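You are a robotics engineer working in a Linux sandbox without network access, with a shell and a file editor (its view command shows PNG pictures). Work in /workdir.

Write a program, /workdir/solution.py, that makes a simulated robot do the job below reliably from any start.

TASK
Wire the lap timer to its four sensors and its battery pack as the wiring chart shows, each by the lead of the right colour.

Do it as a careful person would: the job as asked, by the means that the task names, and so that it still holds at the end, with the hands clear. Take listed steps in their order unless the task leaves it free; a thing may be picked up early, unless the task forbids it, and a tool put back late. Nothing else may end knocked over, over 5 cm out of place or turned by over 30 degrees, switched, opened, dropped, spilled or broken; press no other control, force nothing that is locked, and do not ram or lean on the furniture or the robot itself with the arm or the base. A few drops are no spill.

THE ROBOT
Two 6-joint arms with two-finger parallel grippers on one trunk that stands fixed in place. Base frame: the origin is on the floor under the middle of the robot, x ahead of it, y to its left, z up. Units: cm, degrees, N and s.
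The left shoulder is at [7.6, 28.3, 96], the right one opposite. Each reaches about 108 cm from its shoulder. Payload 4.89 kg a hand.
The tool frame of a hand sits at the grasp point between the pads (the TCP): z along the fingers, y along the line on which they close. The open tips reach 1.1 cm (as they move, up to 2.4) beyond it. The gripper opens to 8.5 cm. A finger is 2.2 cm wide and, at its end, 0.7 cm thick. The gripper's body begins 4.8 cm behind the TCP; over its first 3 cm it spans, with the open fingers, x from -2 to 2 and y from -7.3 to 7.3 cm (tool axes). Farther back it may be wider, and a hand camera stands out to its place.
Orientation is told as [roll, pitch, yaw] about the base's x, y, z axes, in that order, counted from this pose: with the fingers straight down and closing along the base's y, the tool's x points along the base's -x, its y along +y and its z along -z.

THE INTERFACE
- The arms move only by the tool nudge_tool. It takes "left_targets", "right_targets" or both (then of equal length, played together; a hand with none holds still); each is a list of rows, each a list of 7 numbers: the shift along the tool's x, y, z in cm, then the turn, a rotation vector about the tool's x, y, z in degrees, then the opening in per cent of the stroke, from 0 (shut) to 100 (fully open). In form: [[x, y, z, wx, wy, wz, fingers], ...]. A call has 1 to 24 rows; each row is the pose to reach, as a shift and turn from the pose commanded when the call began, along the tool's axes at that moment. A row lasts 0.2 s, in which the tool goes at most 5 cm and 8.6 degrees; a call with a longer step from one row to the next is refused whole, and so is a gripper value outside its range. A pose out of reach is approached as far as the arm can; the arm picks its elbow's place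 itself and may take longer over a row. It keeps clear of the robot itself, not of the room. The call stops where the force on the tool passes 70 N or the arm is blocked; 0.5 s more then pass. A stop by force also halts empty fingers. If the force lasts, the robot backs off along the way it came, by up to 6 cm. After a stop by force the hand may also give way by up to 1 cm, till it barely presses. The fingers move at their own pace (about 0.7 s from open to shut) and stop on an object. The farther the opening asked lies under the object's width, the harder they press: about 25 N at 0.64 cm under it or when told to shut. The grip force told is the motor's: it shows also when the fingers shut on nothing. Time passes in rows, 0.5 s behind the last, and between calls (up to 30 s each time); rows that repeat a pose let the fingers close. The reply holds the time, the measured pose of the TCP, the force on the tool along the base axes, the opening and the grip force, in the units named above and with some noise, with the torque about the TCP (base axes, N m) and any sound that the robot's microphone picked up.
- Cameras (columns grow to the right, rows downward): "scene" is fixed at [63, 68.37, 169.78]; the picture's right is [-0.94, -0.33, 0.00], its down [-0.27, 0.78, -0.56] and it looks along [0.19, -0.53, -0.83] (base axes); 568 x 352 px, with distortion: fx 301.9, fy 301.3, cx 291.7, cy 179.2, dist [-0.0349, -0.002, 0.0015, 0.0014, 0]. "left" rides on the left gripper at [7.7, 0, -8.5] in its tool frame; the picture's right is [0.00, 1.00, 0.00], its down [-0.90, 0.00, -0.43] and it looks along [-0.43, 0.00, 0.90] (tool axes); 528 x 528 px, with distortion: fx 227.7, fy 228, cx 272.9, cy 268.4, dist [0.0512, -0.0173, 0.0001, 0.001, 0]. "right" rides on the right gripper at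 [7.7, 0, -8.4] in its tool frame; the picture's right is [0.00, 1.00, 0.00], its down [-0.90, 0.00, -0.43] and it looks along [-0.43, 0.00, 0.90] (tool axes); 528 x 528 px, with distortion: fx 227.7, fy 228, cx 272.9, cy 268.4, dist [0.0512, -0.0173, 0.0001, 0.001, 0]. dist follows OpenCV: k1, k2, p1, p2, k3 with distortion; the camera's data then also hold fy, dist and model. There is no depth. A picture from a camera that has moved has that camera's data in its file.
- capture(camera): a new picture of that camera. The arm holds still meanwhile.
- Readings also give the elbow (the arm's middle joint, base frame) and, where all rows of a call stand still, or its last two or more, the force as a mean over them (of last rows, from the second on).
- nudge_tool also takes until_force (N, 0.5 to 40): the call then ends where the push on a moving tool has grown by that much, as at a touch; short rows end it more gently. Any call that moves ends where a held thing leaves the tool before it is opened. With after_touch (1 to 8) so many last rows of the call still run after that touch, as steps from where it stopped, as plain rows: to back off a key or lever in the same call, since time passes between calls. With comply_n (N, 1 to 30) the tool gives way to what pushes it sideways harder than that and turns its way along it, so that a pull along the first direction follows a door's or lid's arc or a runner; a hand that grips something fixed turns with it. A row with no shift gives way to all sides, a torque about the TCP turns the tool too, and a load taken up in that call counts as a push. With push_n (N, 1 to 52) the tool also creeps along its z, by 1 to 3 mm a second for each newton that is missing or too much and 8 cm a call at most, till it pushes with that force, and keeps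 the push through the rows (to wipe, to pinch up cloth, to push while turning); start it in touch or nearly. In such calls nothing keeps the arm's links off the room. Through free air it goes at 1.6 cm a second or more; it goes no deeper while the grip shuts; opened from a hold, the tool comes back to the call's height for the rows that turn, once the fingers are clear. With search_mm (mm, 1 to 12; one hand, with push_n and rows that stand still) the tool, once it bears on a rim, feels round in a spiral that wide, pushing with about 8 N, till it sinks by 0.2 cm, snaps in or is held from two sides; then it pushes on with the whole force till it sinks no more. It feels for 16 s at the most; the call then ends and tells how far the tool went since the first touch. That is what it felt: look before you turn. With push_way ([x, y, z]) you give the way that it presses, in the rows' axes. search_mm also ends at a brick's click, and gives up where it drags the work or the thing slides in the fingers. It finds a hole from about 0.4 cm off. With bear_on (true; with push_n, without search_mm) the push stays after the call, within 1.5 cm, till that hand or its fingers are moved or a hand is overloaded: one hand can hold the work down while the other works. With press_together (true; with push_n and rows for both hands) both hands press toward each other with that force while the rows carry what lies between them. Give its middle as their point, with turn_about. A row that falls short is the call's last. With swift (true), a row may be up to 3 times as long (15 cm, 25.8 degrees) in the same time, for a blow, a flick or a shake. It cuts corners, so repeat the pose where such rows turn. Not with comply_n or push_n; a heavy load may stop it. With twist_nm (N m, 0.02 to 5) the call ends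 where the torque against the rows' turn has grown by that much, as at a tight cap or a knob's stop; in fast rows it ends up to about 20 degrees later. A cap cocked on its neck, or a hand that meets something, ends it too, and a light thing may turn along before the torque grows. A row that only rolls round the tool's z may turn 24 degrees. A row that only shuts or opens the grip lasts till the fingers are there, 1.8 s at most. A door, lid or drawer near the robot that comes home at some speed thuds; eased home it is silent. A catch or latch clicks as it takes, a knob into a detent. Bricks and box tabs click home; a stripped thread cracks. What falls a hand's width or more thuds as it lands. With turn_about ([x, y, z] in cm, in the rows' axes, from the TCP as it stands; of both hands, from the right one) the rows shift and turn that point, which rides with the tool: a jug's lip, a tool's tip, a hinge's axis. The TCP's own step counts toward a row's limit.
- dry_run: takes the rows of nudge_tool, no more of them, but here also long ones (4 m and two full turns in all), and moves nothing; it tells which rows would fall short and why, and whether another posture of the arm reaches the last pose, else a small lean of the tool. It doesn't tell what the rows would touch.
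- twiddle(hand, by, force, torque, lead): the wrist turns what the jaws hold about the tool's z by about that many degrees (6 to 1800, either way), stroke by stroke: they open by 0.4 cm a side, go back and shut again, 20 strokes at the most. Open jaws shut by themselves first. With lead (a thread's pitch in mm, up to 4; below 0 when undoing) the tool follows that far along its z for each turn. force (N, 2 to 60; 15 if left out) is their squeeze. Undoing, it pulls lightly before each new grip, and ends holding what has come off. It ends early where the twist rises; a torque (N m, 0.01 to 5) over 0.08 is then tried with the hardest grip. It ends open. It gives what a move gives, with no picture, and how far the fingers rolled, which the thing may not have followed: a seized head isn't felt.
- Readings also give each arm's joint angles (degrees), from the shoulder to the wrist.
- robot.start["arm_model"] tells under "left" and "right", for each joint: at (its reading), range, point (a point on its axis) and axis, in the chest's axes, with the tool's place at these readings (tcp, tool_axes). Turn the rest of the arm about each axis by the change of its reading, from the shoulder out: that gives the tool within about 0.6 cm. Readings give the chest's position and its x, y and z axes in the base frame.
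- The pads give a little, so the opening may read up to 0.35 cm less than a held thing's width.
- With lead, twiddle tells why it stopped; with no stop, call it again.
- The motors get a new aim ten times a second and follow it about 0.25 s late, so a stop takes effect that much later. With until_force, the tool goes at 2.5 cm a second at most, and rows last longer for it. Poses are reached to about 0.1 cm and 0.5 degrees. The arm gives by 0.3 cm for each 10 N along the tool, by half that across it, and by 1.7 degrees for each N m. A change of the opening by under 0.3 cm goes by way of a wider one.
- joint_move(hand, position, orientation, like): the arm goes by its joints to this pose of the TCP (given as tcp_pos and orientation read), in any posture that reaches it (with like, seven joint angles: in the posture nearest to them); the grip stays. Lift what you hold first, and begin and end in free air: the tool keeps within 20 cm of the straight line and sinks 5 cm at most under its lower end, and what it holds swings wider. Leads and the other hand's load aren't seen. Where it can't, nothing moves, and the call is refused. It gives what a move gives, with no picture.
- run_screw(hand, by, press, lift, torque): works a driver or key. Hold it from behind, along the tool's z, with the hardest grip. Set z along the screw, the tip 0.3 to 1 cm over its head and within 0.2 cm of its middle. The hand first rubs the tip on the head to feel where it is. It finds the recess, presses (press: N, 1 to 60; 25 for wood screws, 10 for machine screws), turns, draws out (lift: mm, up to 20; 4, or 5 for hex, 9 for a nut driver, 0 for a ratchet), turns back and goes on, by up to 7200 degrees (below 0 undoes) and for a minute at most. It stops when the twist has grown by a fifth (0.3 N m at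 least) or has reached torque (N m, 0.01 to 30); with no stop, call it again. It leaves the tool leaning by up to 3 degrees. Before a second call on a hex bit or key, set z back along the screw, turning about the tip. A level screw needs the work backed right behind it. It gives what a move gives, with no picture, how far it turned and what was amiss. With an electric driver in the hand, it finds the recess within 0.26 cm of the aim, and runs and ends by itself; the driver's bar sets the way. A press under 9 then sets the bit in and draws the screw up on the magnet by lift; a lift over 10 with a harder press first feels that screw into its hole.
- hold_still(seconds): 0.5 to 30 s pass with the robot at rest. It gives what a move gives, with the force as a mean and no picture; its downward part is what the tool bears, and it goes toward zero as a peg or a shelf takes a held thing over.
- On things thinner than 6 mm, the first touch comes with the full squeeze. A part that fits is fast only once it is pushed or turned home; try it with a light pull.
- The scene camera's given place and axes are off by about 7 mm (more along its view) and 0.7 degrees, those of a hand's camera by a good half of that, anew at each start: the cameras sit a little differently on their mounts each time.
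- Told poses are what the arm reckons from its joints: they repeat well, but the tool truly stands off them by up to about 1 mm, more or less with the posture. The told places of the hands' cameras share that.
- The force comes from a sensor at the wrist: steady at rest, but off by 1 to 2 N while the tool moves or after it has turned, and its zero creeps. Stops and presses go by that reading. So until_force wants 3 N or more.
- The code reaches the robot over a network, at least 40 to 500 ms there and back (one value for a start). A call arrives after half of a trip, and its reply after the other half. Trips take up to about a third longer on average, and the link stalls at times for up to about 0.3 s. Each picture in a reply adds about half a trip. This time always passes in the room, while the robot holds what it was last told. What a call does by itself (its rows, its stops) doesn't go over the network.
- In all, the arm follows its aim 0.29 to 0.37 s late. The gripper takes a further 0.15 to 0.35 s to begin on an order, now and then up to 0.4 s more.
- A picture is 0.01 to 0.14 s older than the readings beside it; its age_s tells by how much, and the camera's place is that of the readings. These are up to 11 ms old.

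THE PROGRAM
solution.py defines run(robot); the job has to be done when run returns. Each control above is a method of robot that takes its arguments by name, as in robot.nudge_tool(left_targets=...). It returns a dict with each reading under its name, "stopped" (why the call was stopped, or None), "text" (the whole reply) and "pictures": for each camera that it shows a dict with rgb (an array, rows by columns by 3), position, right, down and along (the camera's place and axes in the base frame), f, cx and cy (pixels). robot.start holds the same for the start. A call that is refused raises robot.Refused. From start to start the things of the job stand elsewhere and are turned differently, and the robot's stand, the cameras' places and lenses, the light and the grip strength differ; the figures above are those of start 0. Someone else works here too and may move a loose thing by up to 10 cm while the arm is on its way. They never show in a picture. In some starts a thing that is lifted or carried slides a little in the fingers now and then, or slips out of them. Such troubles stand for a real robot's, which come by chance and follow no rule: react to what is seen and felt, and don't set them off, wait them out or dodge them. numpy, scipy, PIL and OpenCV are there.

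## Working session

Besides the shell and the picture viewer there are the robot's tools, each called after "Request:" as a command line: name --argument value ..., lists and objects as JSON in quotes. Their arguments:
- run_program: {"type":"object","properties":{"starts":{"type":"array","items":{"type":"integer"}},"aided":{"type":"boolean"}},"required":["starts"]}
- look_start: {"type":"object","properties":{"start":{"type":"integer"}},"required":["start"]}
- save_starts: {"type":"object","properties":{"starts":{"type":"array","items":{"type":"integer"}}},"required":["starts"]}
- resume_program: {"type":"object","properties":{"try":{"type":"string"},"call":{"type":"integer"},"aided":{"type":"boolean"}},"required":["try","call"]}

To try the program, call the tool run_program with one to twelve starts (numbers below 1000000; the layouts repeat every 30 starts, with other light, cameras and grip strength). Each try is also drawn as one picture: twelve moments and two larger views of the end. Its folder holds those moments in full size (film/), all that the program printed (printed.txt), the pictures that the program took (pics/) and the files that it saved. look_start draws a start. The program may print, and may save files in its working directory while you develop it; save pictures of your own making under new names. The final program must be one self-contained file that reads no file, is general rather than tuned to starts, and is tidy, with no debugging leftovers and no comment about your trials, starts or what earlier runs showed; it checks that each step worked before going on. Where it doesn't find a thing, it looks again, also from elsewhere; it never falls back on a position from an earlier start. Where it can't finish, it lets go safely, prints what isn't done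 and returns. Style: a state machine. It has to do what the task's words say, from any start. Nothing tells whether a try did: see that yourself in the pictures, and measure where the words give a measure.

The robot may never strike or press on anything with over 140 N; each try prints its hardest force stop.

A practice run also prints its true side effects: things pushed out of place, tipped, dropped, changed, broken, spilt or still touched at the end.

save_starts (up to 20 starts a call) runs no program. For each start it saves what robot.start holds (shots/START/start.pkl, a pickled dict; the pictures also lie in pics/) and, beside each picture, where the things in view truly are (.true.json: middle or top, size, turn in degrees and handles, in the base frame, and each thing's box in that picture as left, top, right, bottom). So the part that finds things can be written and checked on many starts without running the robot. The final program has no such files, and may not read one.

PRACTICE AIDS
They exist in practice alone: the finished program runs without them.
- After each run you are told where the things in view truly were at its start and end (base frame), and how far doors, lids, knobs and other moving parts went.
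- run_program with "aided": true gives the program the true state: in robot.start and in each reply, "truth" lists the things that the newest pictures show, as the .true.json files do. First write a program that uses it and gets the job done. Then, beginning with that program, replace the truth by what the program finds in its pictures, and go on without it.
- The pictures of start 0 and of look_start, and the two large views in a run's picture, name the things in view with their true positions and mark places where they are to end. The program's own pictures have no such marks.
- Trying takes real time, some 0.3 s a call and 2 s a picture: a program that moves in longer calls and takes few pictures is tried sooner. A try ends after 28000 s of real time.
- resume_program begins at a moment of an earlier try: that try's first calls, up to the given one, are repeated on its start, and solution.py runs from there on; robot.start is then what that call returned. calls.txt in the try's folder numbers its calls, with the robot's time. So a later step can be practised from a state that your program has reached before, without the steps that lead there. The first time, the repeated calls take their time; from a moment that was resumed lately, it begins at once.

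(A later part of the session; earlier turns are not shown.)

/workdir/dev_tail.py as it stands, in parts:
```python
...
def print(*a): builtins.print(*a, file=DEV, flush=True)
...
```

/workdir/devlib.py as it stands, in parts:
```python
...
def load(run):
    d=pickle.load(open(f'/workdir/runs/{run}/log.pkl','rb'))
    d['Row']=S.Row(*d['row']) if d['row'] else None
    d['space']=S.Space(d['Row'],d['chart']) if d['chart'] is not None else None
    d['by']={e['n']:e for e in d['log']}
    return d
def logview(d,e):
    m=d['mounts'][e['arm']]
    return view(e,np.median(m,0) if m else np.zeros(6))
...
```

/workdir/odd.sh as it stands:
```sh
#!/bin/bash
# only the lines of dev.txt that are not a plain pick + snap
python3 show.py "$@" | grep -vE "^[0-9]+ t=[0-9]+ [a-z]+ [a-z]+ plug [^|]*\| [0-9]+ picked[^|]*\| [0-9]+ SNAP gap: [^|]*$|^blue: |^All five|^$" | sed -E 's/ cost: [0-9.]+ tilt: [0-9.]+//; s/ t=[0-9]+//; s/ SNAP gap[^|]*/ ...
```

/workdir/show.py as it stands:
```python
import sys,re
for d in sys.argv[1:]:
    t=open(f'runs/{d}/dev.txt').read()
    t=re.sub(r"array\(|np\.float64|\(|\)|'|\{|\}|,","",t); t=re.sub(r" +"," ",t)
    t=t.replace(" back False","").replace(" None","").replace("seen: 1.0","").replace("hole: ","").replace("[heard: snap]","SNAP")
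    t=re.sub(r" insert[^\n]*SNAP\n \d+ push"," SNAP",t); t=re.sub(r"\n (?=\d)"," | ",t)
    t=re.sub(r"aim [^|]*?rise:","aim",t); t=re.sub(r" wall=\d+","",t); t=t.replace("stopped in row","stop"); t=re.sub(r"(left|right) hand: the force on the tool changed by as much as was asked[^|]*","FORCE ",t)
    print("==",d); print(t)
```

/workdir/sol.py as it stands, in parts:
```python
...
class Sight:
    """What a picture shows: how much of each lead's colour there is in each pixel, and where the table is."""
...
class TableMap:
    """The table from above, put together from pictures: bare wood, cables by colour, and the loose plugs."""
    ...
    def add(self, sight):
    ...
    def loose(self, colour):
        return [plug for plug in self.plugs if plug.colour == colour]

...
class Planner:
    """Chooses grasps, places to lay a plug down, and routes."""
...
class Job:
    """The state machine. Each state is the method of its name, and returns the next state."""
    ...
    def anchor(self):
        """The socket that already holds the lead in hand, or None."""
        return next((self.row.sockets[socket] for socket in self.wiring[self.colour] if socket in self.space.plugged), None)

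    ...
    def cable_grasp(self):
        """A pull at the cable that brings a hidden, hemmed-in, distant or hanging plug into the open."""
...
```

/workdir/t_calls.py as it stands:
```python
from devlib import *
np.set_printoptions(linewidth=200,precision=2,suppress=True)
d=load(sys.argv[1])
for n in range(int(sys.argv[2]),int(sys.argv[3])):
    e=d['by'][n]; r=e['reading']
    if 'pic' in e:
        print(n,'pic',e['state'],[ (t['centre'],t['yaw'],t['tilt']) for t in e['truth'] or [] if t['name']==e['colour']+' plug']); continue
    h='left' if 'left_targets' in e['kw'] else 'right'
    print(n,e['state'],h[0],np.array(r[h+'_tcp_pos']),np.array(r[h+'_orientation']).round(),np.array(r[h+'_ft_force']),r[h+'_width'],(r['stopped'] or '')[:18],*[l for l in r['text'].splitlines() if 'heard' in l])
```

```bash
cd /workdir && cat > t_hang.py <<'E'
from devlib import *
np.set_printoptions(precision=1,suppress=True)
class R: start=pickle.load(open('shots/0/start.pkl','rb'))
for run in sorted(glob.glob('runs/02[01]_start*')):
    d=load(run[5:]); sp=d['space']; done=set()
    surveys=[e for e in d['log'] if 'pic' in e and e['state']=='survey']
    for k in range(0,len(surveys)-2,3):
        e=surveys[k]; c=e['colour']
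        if c is None or list(e['plugged'].values()).count(c)!=1 or c in done: continue
        sp.plugged=dict(e['plugged']); m=S.TableMap(sp)
        for x in surveys[k:k+3]: m.add(S.Sight(logview(d,x),sp))
        if m.loose(c): continue
        done.add(c)
        j=S.Job(R); j.row,j.space,j.table=d['Row'],sp,m; j.planner=S.Planner(sp,j.hands); j.wiring=dict(blue=(0,5),red=(1,7),white=(2,6),green=(3,9),yellow=(4,8)); j.colour=c
        g=j.cable_grasp()
        t=[np.array(x['middle']) for q in d['log'] if 'pic' in q and e['n']<=q['n']<e['n']+22 for x in (q['truth'] or []) if c+' plug' in x['name'] and 'middle' in x and x['middle'][2]<73]
        print(run[5:],e['n'],c,g and (g.hand.name,g.point,round(float(g.drop),1),round(float(g.trail),1),g.spot.tcp,round(g.spot.yaw)),'anchor',j.anchor()[1].round(),t[:1])
E
python3 t_hang.py
```

```text
020_start29 118 red ('left', array([62.5,  1.8, 74.2]), 20.3, 8.0, array([77. , 27.5, 76.4]), -90) anchor 2.0 []
021_start25 71 red ('left', array([62. ,  7.8, 74.1]), 19.8, 8.0, array([75.4, 31. , 76.3]), -90) anchor 7.0 []
021_start25 217 green ('left', array([62.2,  0.5, 74.1]), 20.2, 8.0, array([73.9, 31. , 76.3]), -90) anchor 1.0 []
021_start26 70 red ('left', array([62.5,  9. , 74.2]), 20.3, 8.0, array([75.4, 31. , 76.4]), -90) anchor 7.0 []
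021_start26 293 white ('left', array([62.5, 19.6, 74.2]), 20.0, 8.0, array([76.9, 29.5, 76.4]), -90) anchor 17.0 []
021_start28 70 red ('left', array([62.6,  4. , 74.4]), 20.6, 8.0, array([75.3, 24.6, 76.6]), -90) anchor 2.0 []
021_start28 298 yellow ('right', array([ 62.4, -24.3,  74.4]), 20.1, 8.0, array([ 77. , -33.9,  76.6]), 90) anchor -21.0 []
021_start29 71 green ('right', array([62.5, -4.7, 74.2]), 20.5, 8.0, array([ 72.5, -35.5,  76.4]), 90) anchor -4.0 []
021_start29 295 white ('left', array([62.5, 13.1, 74.2]), 19.9, 8.0, array([77. , 26. , 76.4]), -90) anchor 11.0 []
```

Request:
run_program --starts '[25,26,28,29,7,19]' --aided true

```text
start 25: the program ran to its end; ended at 1374 s after 461 calls; force stops 0; side effects: none; picture: runs/026_start25/film.png
truly, at the start (base frame, cm): blue lead middle [89.3, -40.3, 74.3]; blue plug middle [103.1, -42.1, 74.7], turned -109.0 degrees; blue plug middle [101.2, -47.6, 74.7], turned -109.0 degrees; red lead middle [79.2, 37.5, 74.3]; red plug middle [92.8, 40.8, 74.7], turned -88.0 degrees; red plug middle [93.0, 35.0, 74.7], turned -88.0 degrees; white lead middle [96.9, 54.1, 74.3]; white plug middle [110.9, 53.8, 74.7], turned -103.0 degrees; white plug middle [109.6, 48.1, 74.7], turned -103.0 degrees; green lead middle [96.6, 33.3, 74.5]; green plug middle [106.4, 42.8, 74.7], turned -56.0 degrees; green plug middle [109.7, 38.0, 74.7], turned -56.0 degrees; yellow lead middle [79.5, -36.1, 74.4]; yellow plug middle [93.5, -33.8, 74.7], turned -92.0 degrees; yellow plug middle [92.9, -39.7, 74.7], turned -95.0 degrees
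truly, at the end (base frame, cm): blue lead middle [67.8, 14.5, 75.6]; blue plug middle [80.6, 23.0, 77.6], turned -90.0 degrees; blue plug middle [80.6, 10.8, 77.6], turned -90.0 degrees; red lead middle [70.2, -2.8, 75.6]; red plug middle [80.6, 7.4, 77.6], turned -90.0 degrees; red plug middle [80.6, -9.5, 77.6], turned -90.0 degrees; white lead middle [70.0, 7.3, 76.1]; white plug middle [80.6, 16.5, 77.6], turned -90.0 degrees; white plug middle [80.6, 4.0, 77.6], turned -90.0 degrees; green lead middle [70.2, -11.7, 76.7]; green plug middle [80.6, 0.6, 77.6], turned -90.0 degrees; green plug middle [80.6, -22.5, 77.5], turned 89.0 degrees; yellow lead middle [70.2, -10.0, 75.6]; yellow plug middle [80.3, -16.0, 77.6], turned -90.0 degrees; yellow plug middle [80.6, -2.8, 77.6], turned -90.0 degrees
{'red': 5, 'green': 2, 'blue': 4, 'yellow': 4, 'white': 3} 10

start 26: the program ran to its end; ended at 1649 s after 569 calls; force stops 0; side effects: none; picture: runs/026_start26/film.png
truly, at the start (base frame, cm): blue lead middle [92.0, -49.3, 74.3]; blue plug middle [102.4, -39.9, 74.7], turned -60.0 degrees; blue plug middle [105.3, -45.0, 74.7], turned -60.0 degrees; red lead middle [82.9, 31.5, 74.3]; red plug middle [96.6, 28.6, 74.7], turned -113.0 degrees; red plug middle [94.2, 23.3, 74.7], turned -113.0 degrees; white lead middle [94.6, 50.2, 74.3]; white plug middle [108.6, 50.4, 74.7], turned -101.0 degrees; white plug middle [107.5, 44.7, 74.7], turned -101.0 degrees; green lead middle [89.5, 35.6, 74.4]; green plug middle [100.5, 44.3, 74.7], turned -64.0 degrees; green plug middle [103.1, 39.2, 74.7], turned -64.0 degrees; yellow lead middle [81.1, -27.5, 74.3]; yellow plug middle [95.3, -25.1, 74.7], turned -118.0 degrees; yellow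 plug middle [92.6, -30.2, 74.7], turned -118.0 degrees
truly, at the end (base frame, cm): blue lead middle [68.5, 16.7, 75.3]; blue plug middle [80.6, 10.8, 77.6], turned -90.0 degrees; blue plug middle [80.6, 23.0, 77.6], turned -89.0 degrees; red lead middle [69.1, -1.6, 76.3]; red plug middle [80.6, 7.4, 77.6], turned -90.0 degrees; red plug middle [80.6, -9.5, 77.6], turned 90.0 degrees; white lead middle [68.4, 11.1, 75.9]; white plug middle [80.6, 4.0, 77.6], turned 90.0 degrees; white plug middle [80.6, 16.5, 77.6], turned -90.0 degrees; green lead middle [71.2, -9.7, 77.0]; green plug middle [80.6, -22.5, 77.6], turned -90.0 degrees; green plug middle [80.6, 0.6, 77.6], turned 90.0 degrees; yellow lead middle [69.2, -8.2, 77.0]; yellow plug middle [80.6, -16.0, 77.6], turned 90.0 degrees; yellow plug middle [80.6, -2.8, 77.6], turned -90.0 degrees
{'red': 5, 'green': 7, 'blue': 2, 'yellow': 3, 'white': 2} 10

start 28: the program ran to its end; ended at 1486 s after 508 calls; force stops 0; side effects: none; picture: runs/026_start28/film.png
truly, at the start (base frame, cm): blue lead middle [96.7, -42.0, 74.3]; blue plug middle [109.7, -36.2, 74.7], turned -84.0 degrees; blue plug middle [110.3, -41.9, 74.7], turned -84.0 degrees; red lead middle [74.3, 28.7, 74.3]; red plug middle [88.3, 28.6, 74.7], turned -102.0 degrees; red plug middle [87.1, 23.0, 74.7], turned -102.0 degrees; white lead middle [78.4, 38.1, 74.3]; white plug middle [91.8, 42.1, 74.7], turned -85.0 degrees; white plug middle [92.3, 36.3, 74.7], turned -85.0 degrees; green lead middle [88.5, 46.9, 74.4]; green plug middle [102.0, 43.2, 74.7], turned -124.0 degrees; green plug middle [98.8, 38.4, 74.7], turned -124.0 degrees; yellow lead middle [77.6, -35.7, 74.3]; yellow plug middle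 [91.2, -32.6, 74.7], turned -89.0 degrees; yellow plug middle [91.3, -38.4, 74.7], turned -89.0 degrees
truly, at the end (base frame, cm): blue lead middle [68.5, 9.9, 76.5]; blue plug middle [80.6, 5.8, 77.6], turned -90.0 degrees; blue plug middle [80.6, 18.0, 77.6], turned -90.0 degrees; red lead middle [69.5, -5.7, 75.5]; red plug middle [80.6, -14.5, 77.5], turned -90.0 degrees; red plug middle [80.6, 2.4, 77.6], turned -90.0 degrees; white lead middle [68.4, 5.8, 75.4]; white plug middle [80.6, -1.0, 77.6], turned -90.0 degrees; white plug middle [80.6, 11.5, 77.6], turned -90.0 degrees; green lead middle [68.5, -18.1, 75.7]; green plug middle [80.6, -4.4, 77.6], turned -90.0 degrees; green plug middle [80.6, -27.5, 77.6], turned -90.0 degrees; yellow lead middle [69.4, -11.9, 76.4]; yellow plug middle [80.5, -7.8, 77.7], turned -89.0 degrees; yellow plug middle [80.6, -21.0, 77.6], turned -90.0 degrees
{'red': 5, 'green': 6, 'blue': 5, 'yellow': 2, 'white': 2} 10

start 29: the program ran to its end; ended at 1862 s after 574 calls; force stops 0; side effects: none; picture: runs/026_start29/film.png
truly, at the start (base frame, cm): blue lead middle [86.4, -46.1, 74.3]; blue plug middle [100.0, -42.9, 74.7], turned -89.0 degrees; red lead middle [87.1, 28.7, 74.3]; red plug middle [100.9, 26.1, 74.7], turned -113.0 degrees; red plug middle [98.6, 20.7, 74.7], turned -113.0 degrees; white lead middle [90.5, 47.2, 74.3]; white plug middle [104.3, 49.8, 74.7], turned -92.0 degrees; white plug middle [104.1, 44.0, 74.7], turned -92.0 degrees; green lead middle [76.2, 26.8, 74.3]; green plug middle [88.4, 33.8, 74.7], turned -70.0 degrees; green plug middle [90.1, 28.2, 74.7], turned -71.0 degrees; yellow lead middle [82.4, -33.2, 74.3]; yellow plug middle [93.5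, -24.5, 74.7], turned -95.0 degrees; yellow plug middle [93.0, -30.3, 74.7], turned -95.0 degrees
truly, at the end (base frame, cm): blue lead middle [75.9, 15.4, 75.8]; blue plug middle [80.6, 5.8, 77.6], turned -90.0 degrees; blue plug middle [80.6, 18.0, 77.6], turned -90.0 degrees; red lead middle [71.9, -8.4, 76.9]; red plug middle [80.6, 2.4, 77.6], turned 92.0 degrees; red plug middle [80.6, -14.5, 77.6], turned 91.0 degrees; white lead middle [68.2, 5.4, 75.5]; white plug middle [80.6, -1.0, 77.6], turned -90.0 degrees; white plug middle [80.5, 11.5, 77.5], turned -90.0 degrees; green lead middle [70.6, -15.0, 75.9]; green plug middle [80.6, -4.4, 77.6], turned 89.0 degrees; green plug middle [80.5, -27.4, 77.6], turned 88.0 degrees; yellow lead middle [69.9, -12.9, 75.6]; yellow plug middle [80.6, -21.0, 77.6], turned -90.0 degrees; yellow plug middle [80.6, -7.8, 77.6], turned 90.0 degrees
{'red': 7, 'green': 3, 'blue': 6, 'yellow': 3, 'white': 2} 10

start 7: the program ran to its end; ended at 1357 s after 461 calls; force stops 0; side effects: none; picture: runs/026_start7/film.png
truly, at the start (base frame, cm): blue lead middle [97.5, -36.3, 74.3]; blue plug middle [110.1, -29.4, 74.7], turned -99.0 degrees; blue plug middle [109.2, -35.1, 74.7], turned -99.0 degrees; red lead middle [78.1, 28.0, 74.3]; red plug middle [90.6, 34.3, 74.7], turned -75.0 degrees; red plug middle [92.1, 28.7, 74.7], turned -77.0 degrees; white lead middle [80.6, 50.2, 74.3]; white plug middle [94.2, 53.7, 74.7], turned -88.0 degrees; white plug middle [94.4, 47.8, 74.7], turned -88.0 degrees; green lead middle [85.9, 43.7, 74.3]; green plug middle [100.4, 43.2, 74.7], turned -120.0 degrees; green plug middle [97.5, 38.2, 74.7], turned -120.0 degrees; yellow lead middle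 [86.5, -28.7, 74.3]; yellow plug middle [100.8, -27.7, 74.7], turned -106.0 degrees; yellow plug middle [99.2, -33.3, 74.7], turned -106.0 degrees
truly, at the end (base frame, cm): blue lead middle [69.8, 19.3, 75.6]; blue plug middle [80.5, 23.0, 77.7], turned -89.0 degrees; blue plug middle [80.6, 10.8, 77.6], turned -90.0 degrees; red lead middle [69.8, -2.5, 75.9]; red plug middle [80.6, 7.4, 77.6], turned -90.0 degrees; red plug middle [80.6, -9.5, 77.6], turned -90.0 degrees; white lead middle [70.1, 6.5, 75.4]; white plug middle [80.6, 16.5, 77.6], turned -90.0 degrees; white plug middle [80.6, 4.0, 77.6], turned -90.0 degrees; green lead middle [74.5, -14.2, 76.3]; green plug middle [80.6, -22.5, 77.5], turned -91.0 degrees; green plug middle [80.6, 0.6, 77.6], turned -90.0 degrees; yellow lead middle [69.0, -9.4, 75.4]; yellow plug middle [80.6, -16.0, 77.6], turned -90.0 degrees; yellow plug middle [80.6, -2.8, 77.7], turned 91.0 degrees
{'red': 4, 'green': 6, 'blue': 3, 'yellow': 2, 'white': 3} 10

start 19: the program ran to its end; ended at 1384 s after 444 calls; force stops 0; side effects: none; picture: runs/026_start19/film.png
truly, at the start (base frame, cm): blue lead middle [87.0, -48.3, 74.3]; blue plug middle [100.6, -45.4, 74.7], turned -90.0 degrees; blue plug middle [100.6, -51.2, 74.7], turned -90.0 degrees; red lead middle [80.2, 22.5, 74.3]; red plug middle [91.4, 29.4, 74.7], turned -58.0 degrees; red plug middle [94.5, 24.5, 74.7], turned -58.0 degrees; white lead middle [97.2, 38.8, 74.3]; white plug middle [111.2, 37.8, 74.7], turned -106.0 degrees; white plug middle [109.5, 32.2, 74.7], turned -106.0 degrees; green lead middle [77.4, 41.7, 74.3]; green plug middle [91.0, 45.2, 74.7], turned -88.0 degrees; green plug middle [91.2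, 39.4, 74.7], turned -88.0 degrees; yellow lead middle [92.4, -33.1, 74.3]; yellow plug middle [106.6, -30.9, 74.7], turned -103.0 degrees; yellow plug middle [105.3, -36.6, 74.7], turned -103.0 degrees
truly, at the end (base frame, cm): blue lead middle [68.4, 11.8, 75.3]; blue plug middle [80.6, 5.8, 77.6], turned -90.0 degrees; blue plug middle [80.6, 18.0, 77.6], turned -90.0 degrees; red lead middle [71.3, -5.1, 75.4]; red plug middle [80.6, 2.4, 77.6], turned -90.0 degrees; red plug middle [80.6, -14.5, 77.6], turned -90.0 degrees; white lead middle [68.3, 5.8, 75.5]; white plug middle [80.6, -1.0, 77.6], turned -90.0 degrees; white plug middle [80.6, 11.5, 77.6], turned -90.0 degrees; green lead middle [72.5, -18.4, 76.7]; green plug middle [80.6, -4.4, 77.6], turned -89.0 degrees; green plug middle [80.6, -27.5, 77.6], turned -90.0 degrees; yellow lead middle [70.2, -11.2, 76.2]; yellow plug middle [80.6, -7.8, 77.6], turned -90.0 degrees; yellow plug middle [80.6, -21.0, 77.6], turned -90.0 degrees
{'red': 5, 'green': 3, 'blue': 2, 'yellow': 5, 'white': 2} 10
```

```bash
cd /workdir
./odd.sh 026_start25 026_start26 026_start29 | cut -c1-230
```

```text
== 026_start25
36 red left plug [92.68 40.76] tilt 20 yaw 3 cost 0.0 1 | 43 pk | 51 SNAP | 58 FORCED TUG
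58 red left cable 5 drop 0 [72.62 37.31] tilt 0 yaw 62 cost 7.0 [76.85 32.47] 62 | 65 pk
77 red left plug [79.27 36.82] tilt 20 yaw 53 cost 0.0 7 | 84 pk | 86 EDGE DROP at [59. 29. 80.] | 87 carry [heard: thud]
red lead: slipped
107 red left cable 8 drop 20 [62.44 7.38] tilt 0 yaw 0 back True cost 7.0 [75.36 30.97] -90 | 115 fetched w: 0.23 calls: 8.0
155 yellow right plug [ 93.31 -33.91] tilt 20 yaw -2 cost 0.0 8 | 162 pk | 170 SNAP | 177 FORCED TUG
177 yellow right cable 28 drop 0 [ 62.24 -18.93] tilt 0 yaw 13 back True cost 7.0 [73.99 -6.54] 103 | 184 pk | 201 FORCED TUG
201 yellow right cable 7 drop 0 [ 71.26 -12.55] tilt 0 yaw -78 cost 7.0 [ 77.1 -36.53] -78 | 208 pk
266 blue left plug [ 68.31 -29.53] tilt 20 yaw -77 cost 0.3 5 | 274 pk | 276 EDGE DROP at [ 55. -11. 80.] | 277 carry [heard: thud]
blue lead: slipped
297 blue left cable 8 drop 20 [62.51 9.42] tilt 0 yaw 0 back True cost 7.0 [76.86 30.97] -90 | 305 fetched w: 0.23 calls: 8.0
364 green left plug [68.2 36.35] tilt 30 yaw 85 cost 0.5 9 | 371 pk | 380 SNAP | 387 FORCED TUG
387 white left cable 5 drop 0 [106.27 55.08] tilt 30 yaw -8 cost 7.0 [76.53 55.01] -8 | 394 pk
end 461 red: 5 green: 2 blue: 4 yellow: 4 white: 3
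== 026_start26
34 red left plug [96.8 28.57] tilt 20 yaw -24 cost 0.0 1 | 41 pk | 49 SNAP | 56 FORCED TUG
56 red left cable 5 drop 0 [71.51 36. ] tilt 0 yaw 71 cost 7.0 [76.88 38.52] 71 | 63 pk
75 red left plug [78.08 42.99] tilt 20 yaw 73 cost 0.0 7 | 82 pk | 84 EDGE DROP at [60. 29. 80.] | 85 carry [heard: thud]
red lead: slipped
105 red left cable 8 drop 20 [62.47 8.93] tilt 0 yaw 0 back True cost 7.0 [75.4 31.01] -90 | 113 fetched w: 0.24 calls: 8.0
175 blue left plug [ 70.53 -18.7 ] tilt 20 yaw -90 cost 0.3 5 | 183 pk | 192 SNAP | 199 FORCED TUG
199 green left cable 17 drop 0 [87.14 33.05] tilt 0 yaw 19 cost 7.0 [73.85 46.01] 19 | 206 pk | 219 FORCED TUG
219 green left cable 14 drop 0 [83.17 44.23] tilt 0 yaw -19 cost 7.0 [75.38 35.51] -19 | 226 pk
239 green left plug [81.51 33.26] tilt 20 yaw -33 cost 0.0 3 | 246 pk | 255 SNAP | 262 FORCED TUG
262 green left cable 20 drop 0 [65.97 9.69] tilt 0 yaw -4 cost 7.0 [ 72.56 -18.5 ] -94 | 269 pk | 272 carry stop 4 FORCE | 275 set_aside stop 6 FORCE | 290 picked w: 1.32 dz: 0.4 cost: 4.3 tilt: 20.0 | 291 EDGE DROP at [58. 21. 80
green lead: slipped
344 yellow right plug [ 92.61 -30.32] tilt 0 yaw 155 back True cost 5.0 [ 77.33 -36.27] -135 | 352 pk
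446 green left cable 8 drop 20 [62.54 3.32] tilt 0 yaw 0 back True cost 7.0 [73.9 31.01] -90 | 454 fetched w: 0.24 calls: 8.0
469 green left plug [73.8 37.39] tilt 30 yaw 90 cost 0.5 9 | 476 pk | 485 SNAP | 503 press_home stop 6 FORCE | 509 press_home stop 5 FORCE | 515 press_home stop 5 FORCE | 521 press_home stop 6 FORCE | 528 press_home stop 7 FORCE |
== 026_start29
38 red left cable 6 drop 0 [95.59 28.4 ] tilt 15 yaw -22 cost 7.0 [77.51 40.79] -22 | 45 pk
81 red left plug [66.74 39.89] tilt 20 yaw 70 cost 0.0 7 | 88 pk | 90 EDGE DROP at [59. 24. 80.]
red lead: slipped
111 red left cable 6 drop 5 [62.58 24.35] tilt 0 yaw -0 back True cost 7.0 [77.09 33.46] -45 | 118 fetched w: 0.22 calls: 7.0 | 128 survey [heard: thud] | 132 FORCED TUG
132 red right cable 5 drop 0 [ 74.37 -18.25] tilt 0 yaw -24 cost 7.0 [ 74.04 -20.54] -114 | 139 pk
156 green right plug [69.54 6.41] tilt 10 yaw 153 cost 0.8 3 | 164 pk | 177 push gap: -1.64 [-0.0 -0.03 -0.06] tilt: 16.8 ok: 0.0
green lead: its plug did not go into the socket
264 blue right plug [ 70.01 -33.77] tilt 20 yaw -80 cost 0.0 5 | 271 pk | 280 push gap: -1.16 [0.0 0.0 0.0] tilt: 10.88 ok: 0.0
blue lead: its plug did not go into the socket | 294 FORCED TUG
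294 blue right cable 11 drop 0 [66.35 -7.78] tilt 0 yaw -29 cost 7.0 [ 72.55 -13.04] -119 | 301 pk
318 blue right plug [ 71.45 -22.82] tilt 20 yaw -100 cost 1.5 5 | 326 pk | 327 EDGE DROP at [ 57. -16. 80.]
blue lead: slipped
349 blue left cable 8 drop 20 [62.81 3.35] tilt 0 yaw -0 back True cost 7.0 [77.09 25.96] -90 | 358 fetched w: 0.33 calls: 9.0
396 white left plug [74.28 45.13] tilt 20 yaw 70 cost 0.0 2 | 403 pk | 411 SNAP | 418 FORCED TUG
418 yellow right cable 17 drop 0 [ 81.92 -35.85] tilt 0 yaw 62 cost 7.0 [ 74. -55.04] 62 | 425 pk
460 yellow right plug [ 70.06 -47.83] tilt 20 yaw -52 cost 0.0 4 | 467 pk | 474 push gap: -0.01 [0.0 0.0 -0.06] tilt: 0.0 ok: 0.0 | 479 SNAP 
517 red left cable 8 drop 18 [62.56 1.35] tilt 0 yaw -0 back True cost 7.0 [75.59 25.96] -90 | 526 fetched w: 0.3 calls: 9.0
end 574 red: 7 green: 3 blue: 6 yellow: 3 white: 2
```

```bash
cd /workdir && python3 - <<'E'
from devlib import *
np.set_printoptions(precision=2,suppress=True)
d=load('026_start25'); last=None
for e in d['log']:
    if 'pic' in e and e['truth']:
        for x in e['truth']:
            if 'yellow plug' in x['name'] and abs(x['middle'][1]+16)<0.3 and x['middle'][2]>77.2:
                if last is None or abs(x['middle'][0]-last)>0.04: print(e['n'],e['state'],x['middle'])
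                last=x['middle'][0]
E
grep -A3 "^155" runs/026_start25/dev.txt | cut -c1-200; python3 t_calls.py 026_start25 165 196 | cut -c1-170
```

```text
155 t=419 wall=800 yellow ('right', 'plug', array([ 93.31, -33.91]), 'tilt 20 yaw -2 back False cost 0.0', 8, None)
    162 picked {'w': 1.4, 'dz': 0.2, 'cost': 0.0, 'tilt': 20.0}
    170 insert stopped in row 16 (right hand): the force on the tool changed by as much as was asked; the ['heard: snap']
    170 push {'gap': -0.99, 'hole': [0.0, -0.03, 0.03], 'tilt': 0.0, 'ok': 1.0}
165 carry r [ 74.95 -23.97 107.82] [  0. -32.  -0.] [-0.1 -0.5 -1. ] 1.29 
166 carry r [ 75.48 -16.12  82.33] [  0. -20.   0.] [-0.3  0.4  0.1] 1.29 
167 insert r [ 75.5  -16.13  79.08] [  0. -20.   0.] [ 0.2  0.4 -0.2] 1.29 
168 pic insert [([76.6, -16.0, 77.1], -91.0, 92), ([69.8, -44.4, 74.6], 13.0, 90)]
169 insert r [ 77.91 -16.11  79.59] [  0. -20.   0.] [-0.3  0.2 -1. ] 1.29 
170 insert r [ 79.53 -16.1   79.52] [  0. -20.   0.] [-2.2  0.2 -0.1] 1.29 stopped in row 16  heard: snap
171 let_go r [ 79.62 -16.12  79.61] [  0. -20.   0.] [0.3 0.5 0.9] 2.15 
172 let_go r [ 79.48 -16.1   83.98] [ -0. -20.   0.] [ 0.  -0.1  0. ] 2.15 
173 survey r [74.84  1.03 97.78] [-0. -0.  0.] [-0.5 -0.1  0.2] 8.5 
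174 pic survey [([80.6, -16.0, 77.6], -90.0, 91), ([71.5, -43.8, 74.6], -159.0, 90)]
175 survey r [ 84.97 -41.66  98.18] [-0. -0.  0.] [-0.5  0.   0.1] 8.5 
176 pic survey [([80.6, -16.0, 77.6], -90.0, 91), ([71.5, -43.8, 74.6], -159.0, 90)]
177 pic survey [([80.6, -16.0, 77.6], -90.0, 91), ([71.5, -43.8, 74.6], -159.0, 90)]
178 approach r [ 62.24 -18.93  81.21] [-0. -0. 12.] [ 0.1 -0.2  0.3] 2.57 
179 pic approach [([80.6, -16.0, 77.6], -90.0, 91), ([71.5, -43.8, 74.6], -159.0, 90)]
180 pick r [ 62.16 -18.45  81.21] [-0. -0. 12.] [-0.2 -0.5 -0.2] 2.57 
181 pick r [ 62.19 -18.46  77.23] [-0. -0. 12.] [-0.5  0.6  1. ] 2.57 
182 pick r [ 62.2  -18.47  76.38] [-0. -0. 12.] [ 0.1 -0.3  0.4] 2.57 stopped in row 7 (
183 pick r [ 62.2  -18.47  76.49] [-0. -0. 12.] [-0.2 -0.3 -0.2] 2.57 
184 pick r [ 62.19 -18.47  76.49] [-0. -0. 12.] [ 0.  -0.6 -0.5] 0.27 
185 carry r [ 64.05 -15.65  82.34] [-0. -0. 33.] [ 0.5  0.1 -1.5] 0.27 
186 carry r [ 65.99 -12.91  82.37] [-0.  0. 54.] [-0.2  0.1 -0.8] 0.27 
187 carry r [ 67.94 -10.15  82.35] [-0.  0. 75.] [ 0.3 -0.1 -0.7] 0.27 
188 carry r [69.81 -7.42 82.34] [-0.  0. 96.] [ 0.2 -0.3 -1.7] 0.27 
189 carry r [73.94 -6.53 82.36] [  0.   0. 103.] [0.1 1.  0.2] 0.27 
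190 lay_down r [73.94 -6.52 82.38] [  0.   0. 103.] [ 0.   0.5 -0.2] 0.27 
191 lay_down r [73.96 -6.49 77.28] [  0.   0. 103.] [ 0.  -0.3  1.4] 0.27 
192 lay_down r [73.95 -6.47 76.42] [  0.   0. 103.] [-0.3  0.6  1.1] 0.27 stopped in row 7 (
193 lay_down r [73.94 -6.48 76.56] [  0.   0. 103.] [0.2 0.4 0.5] 0.27 
194 let_go r [73.94 -6.48 76.57] [  0.   0. 103.] [ 0.1 -0.2  0. ] 2.15 
195 let_go r [74.   -6.55 83.88] [  0.   0. 103.] [ 0.1  0.2 -0.9] 2.15 Traceback (most recent call last):
  File "<stdin>", line 7, in <module>
KeyError: 'middle'
```

```bash
cd /workdir && cat > t_out.py <<'E'
# plugs in sockets whose depth changes, from the truth in the logs
from devlib import *
np.set_printoptions(precision=2,suppress=True)
for run in sys.argv[1:]:
    d=load(run); last={}; front=d['Row'].ports[2][0]; prev=0
    for e in d['log']:
        if 'pic' in e and e['truth'] and e['state']!='insert':
            for x in e['truth']:
                if 'plug' in x['name'] and 'middle' in x and x['middle'][2]>77.2 and abs(x['middle'][0]-front+1.4)<0.9:
                    k=(x['name'],round(x['middle'][1]/1.7)); v=x['middle'][0]
                    if (k in last and abs(v-last[k][0])>0.15) or (k not in last and round(v,1)%5<0.45): print(run,last.get(k),e['n'],e['state'],x['name'],x['middle'])
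                    last[k]=(v,e['n'])
E
python3 t_out.py $(cd runs; ls -d 015* 017* 018* 020* 021* 026*)
```

```text
(no output)
```

```bash
cd /workdir && python3 - <<'E'
from devlib import *
d=load('026_start25'); o=[]
for e in d['log']:
    if 'pic' in e and e['truth']:
        for x in e['truth']:
            if 'yellow plug' in x['name'] and 'middle' in x and abs(x['middle'][1]+16)<0.3 and x['middle'][2]>77.2: o.append(f"{e['n']}:{x['middle'][0]}")
print(' '.join(o)); print(d['log'][-1]['n'], [ (e['n'],e['state']) for e in d['log'][-9:]])
E
python3 t_calls.py 026_start25 452 461 | cut -c1-200
```

```text
461 [(453, 'inspect'), (454, 'inspect'), (455, 'inspect'), (456, 'inspect'), (457, 'inspect'), (458, 'inspect'), (459, 'inspect'), (460, 'finish'), (461, 'finish')]
452 pic survey [([80.6, 16.5, 77.6], -90.0, 90), ([80.6, 4.0, 77.6], -90.0, 91)]
453 inspect l [70.91 18.93 86.66] [ -1. -46.   1.] [0.9 0.5 0.7] 8.5 
454 pic inspect [([80.6, 16.5, 77.6], -90.0, 90), ([80.6, 4.0, 77.6], -90.0, 91)]
455 inspect l [70.92  3.93 86.7 ] [ -1. -46.   1.] [1.2 0.4 0.5] 8.5 
456 pic inspect [([80.6, 16.5, 77.6], -90.0, 90), ([80.6, 4.0, 77.6], -90.0, 91)]
457 inspect l [84.76 42.31 97.67] [-0. -1.  0.] [-0.8 -1.5 -0.5] 8.5 
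458 inspect r [ 71.04 -16.6   86.91] [  0. -45.   0.] [1.6 0.7 0.6] 8.5 
459 pic inspect [([80.6, 16.5, 77.6], -90.0, 90), ([80.6, 4.0, 77.6], -90.0, 91)]
460 finish l [63.95 48.07 99.61] [ -0. -15.  -0.] [ 0.9 -0.6 -1. ] 8.5 
```

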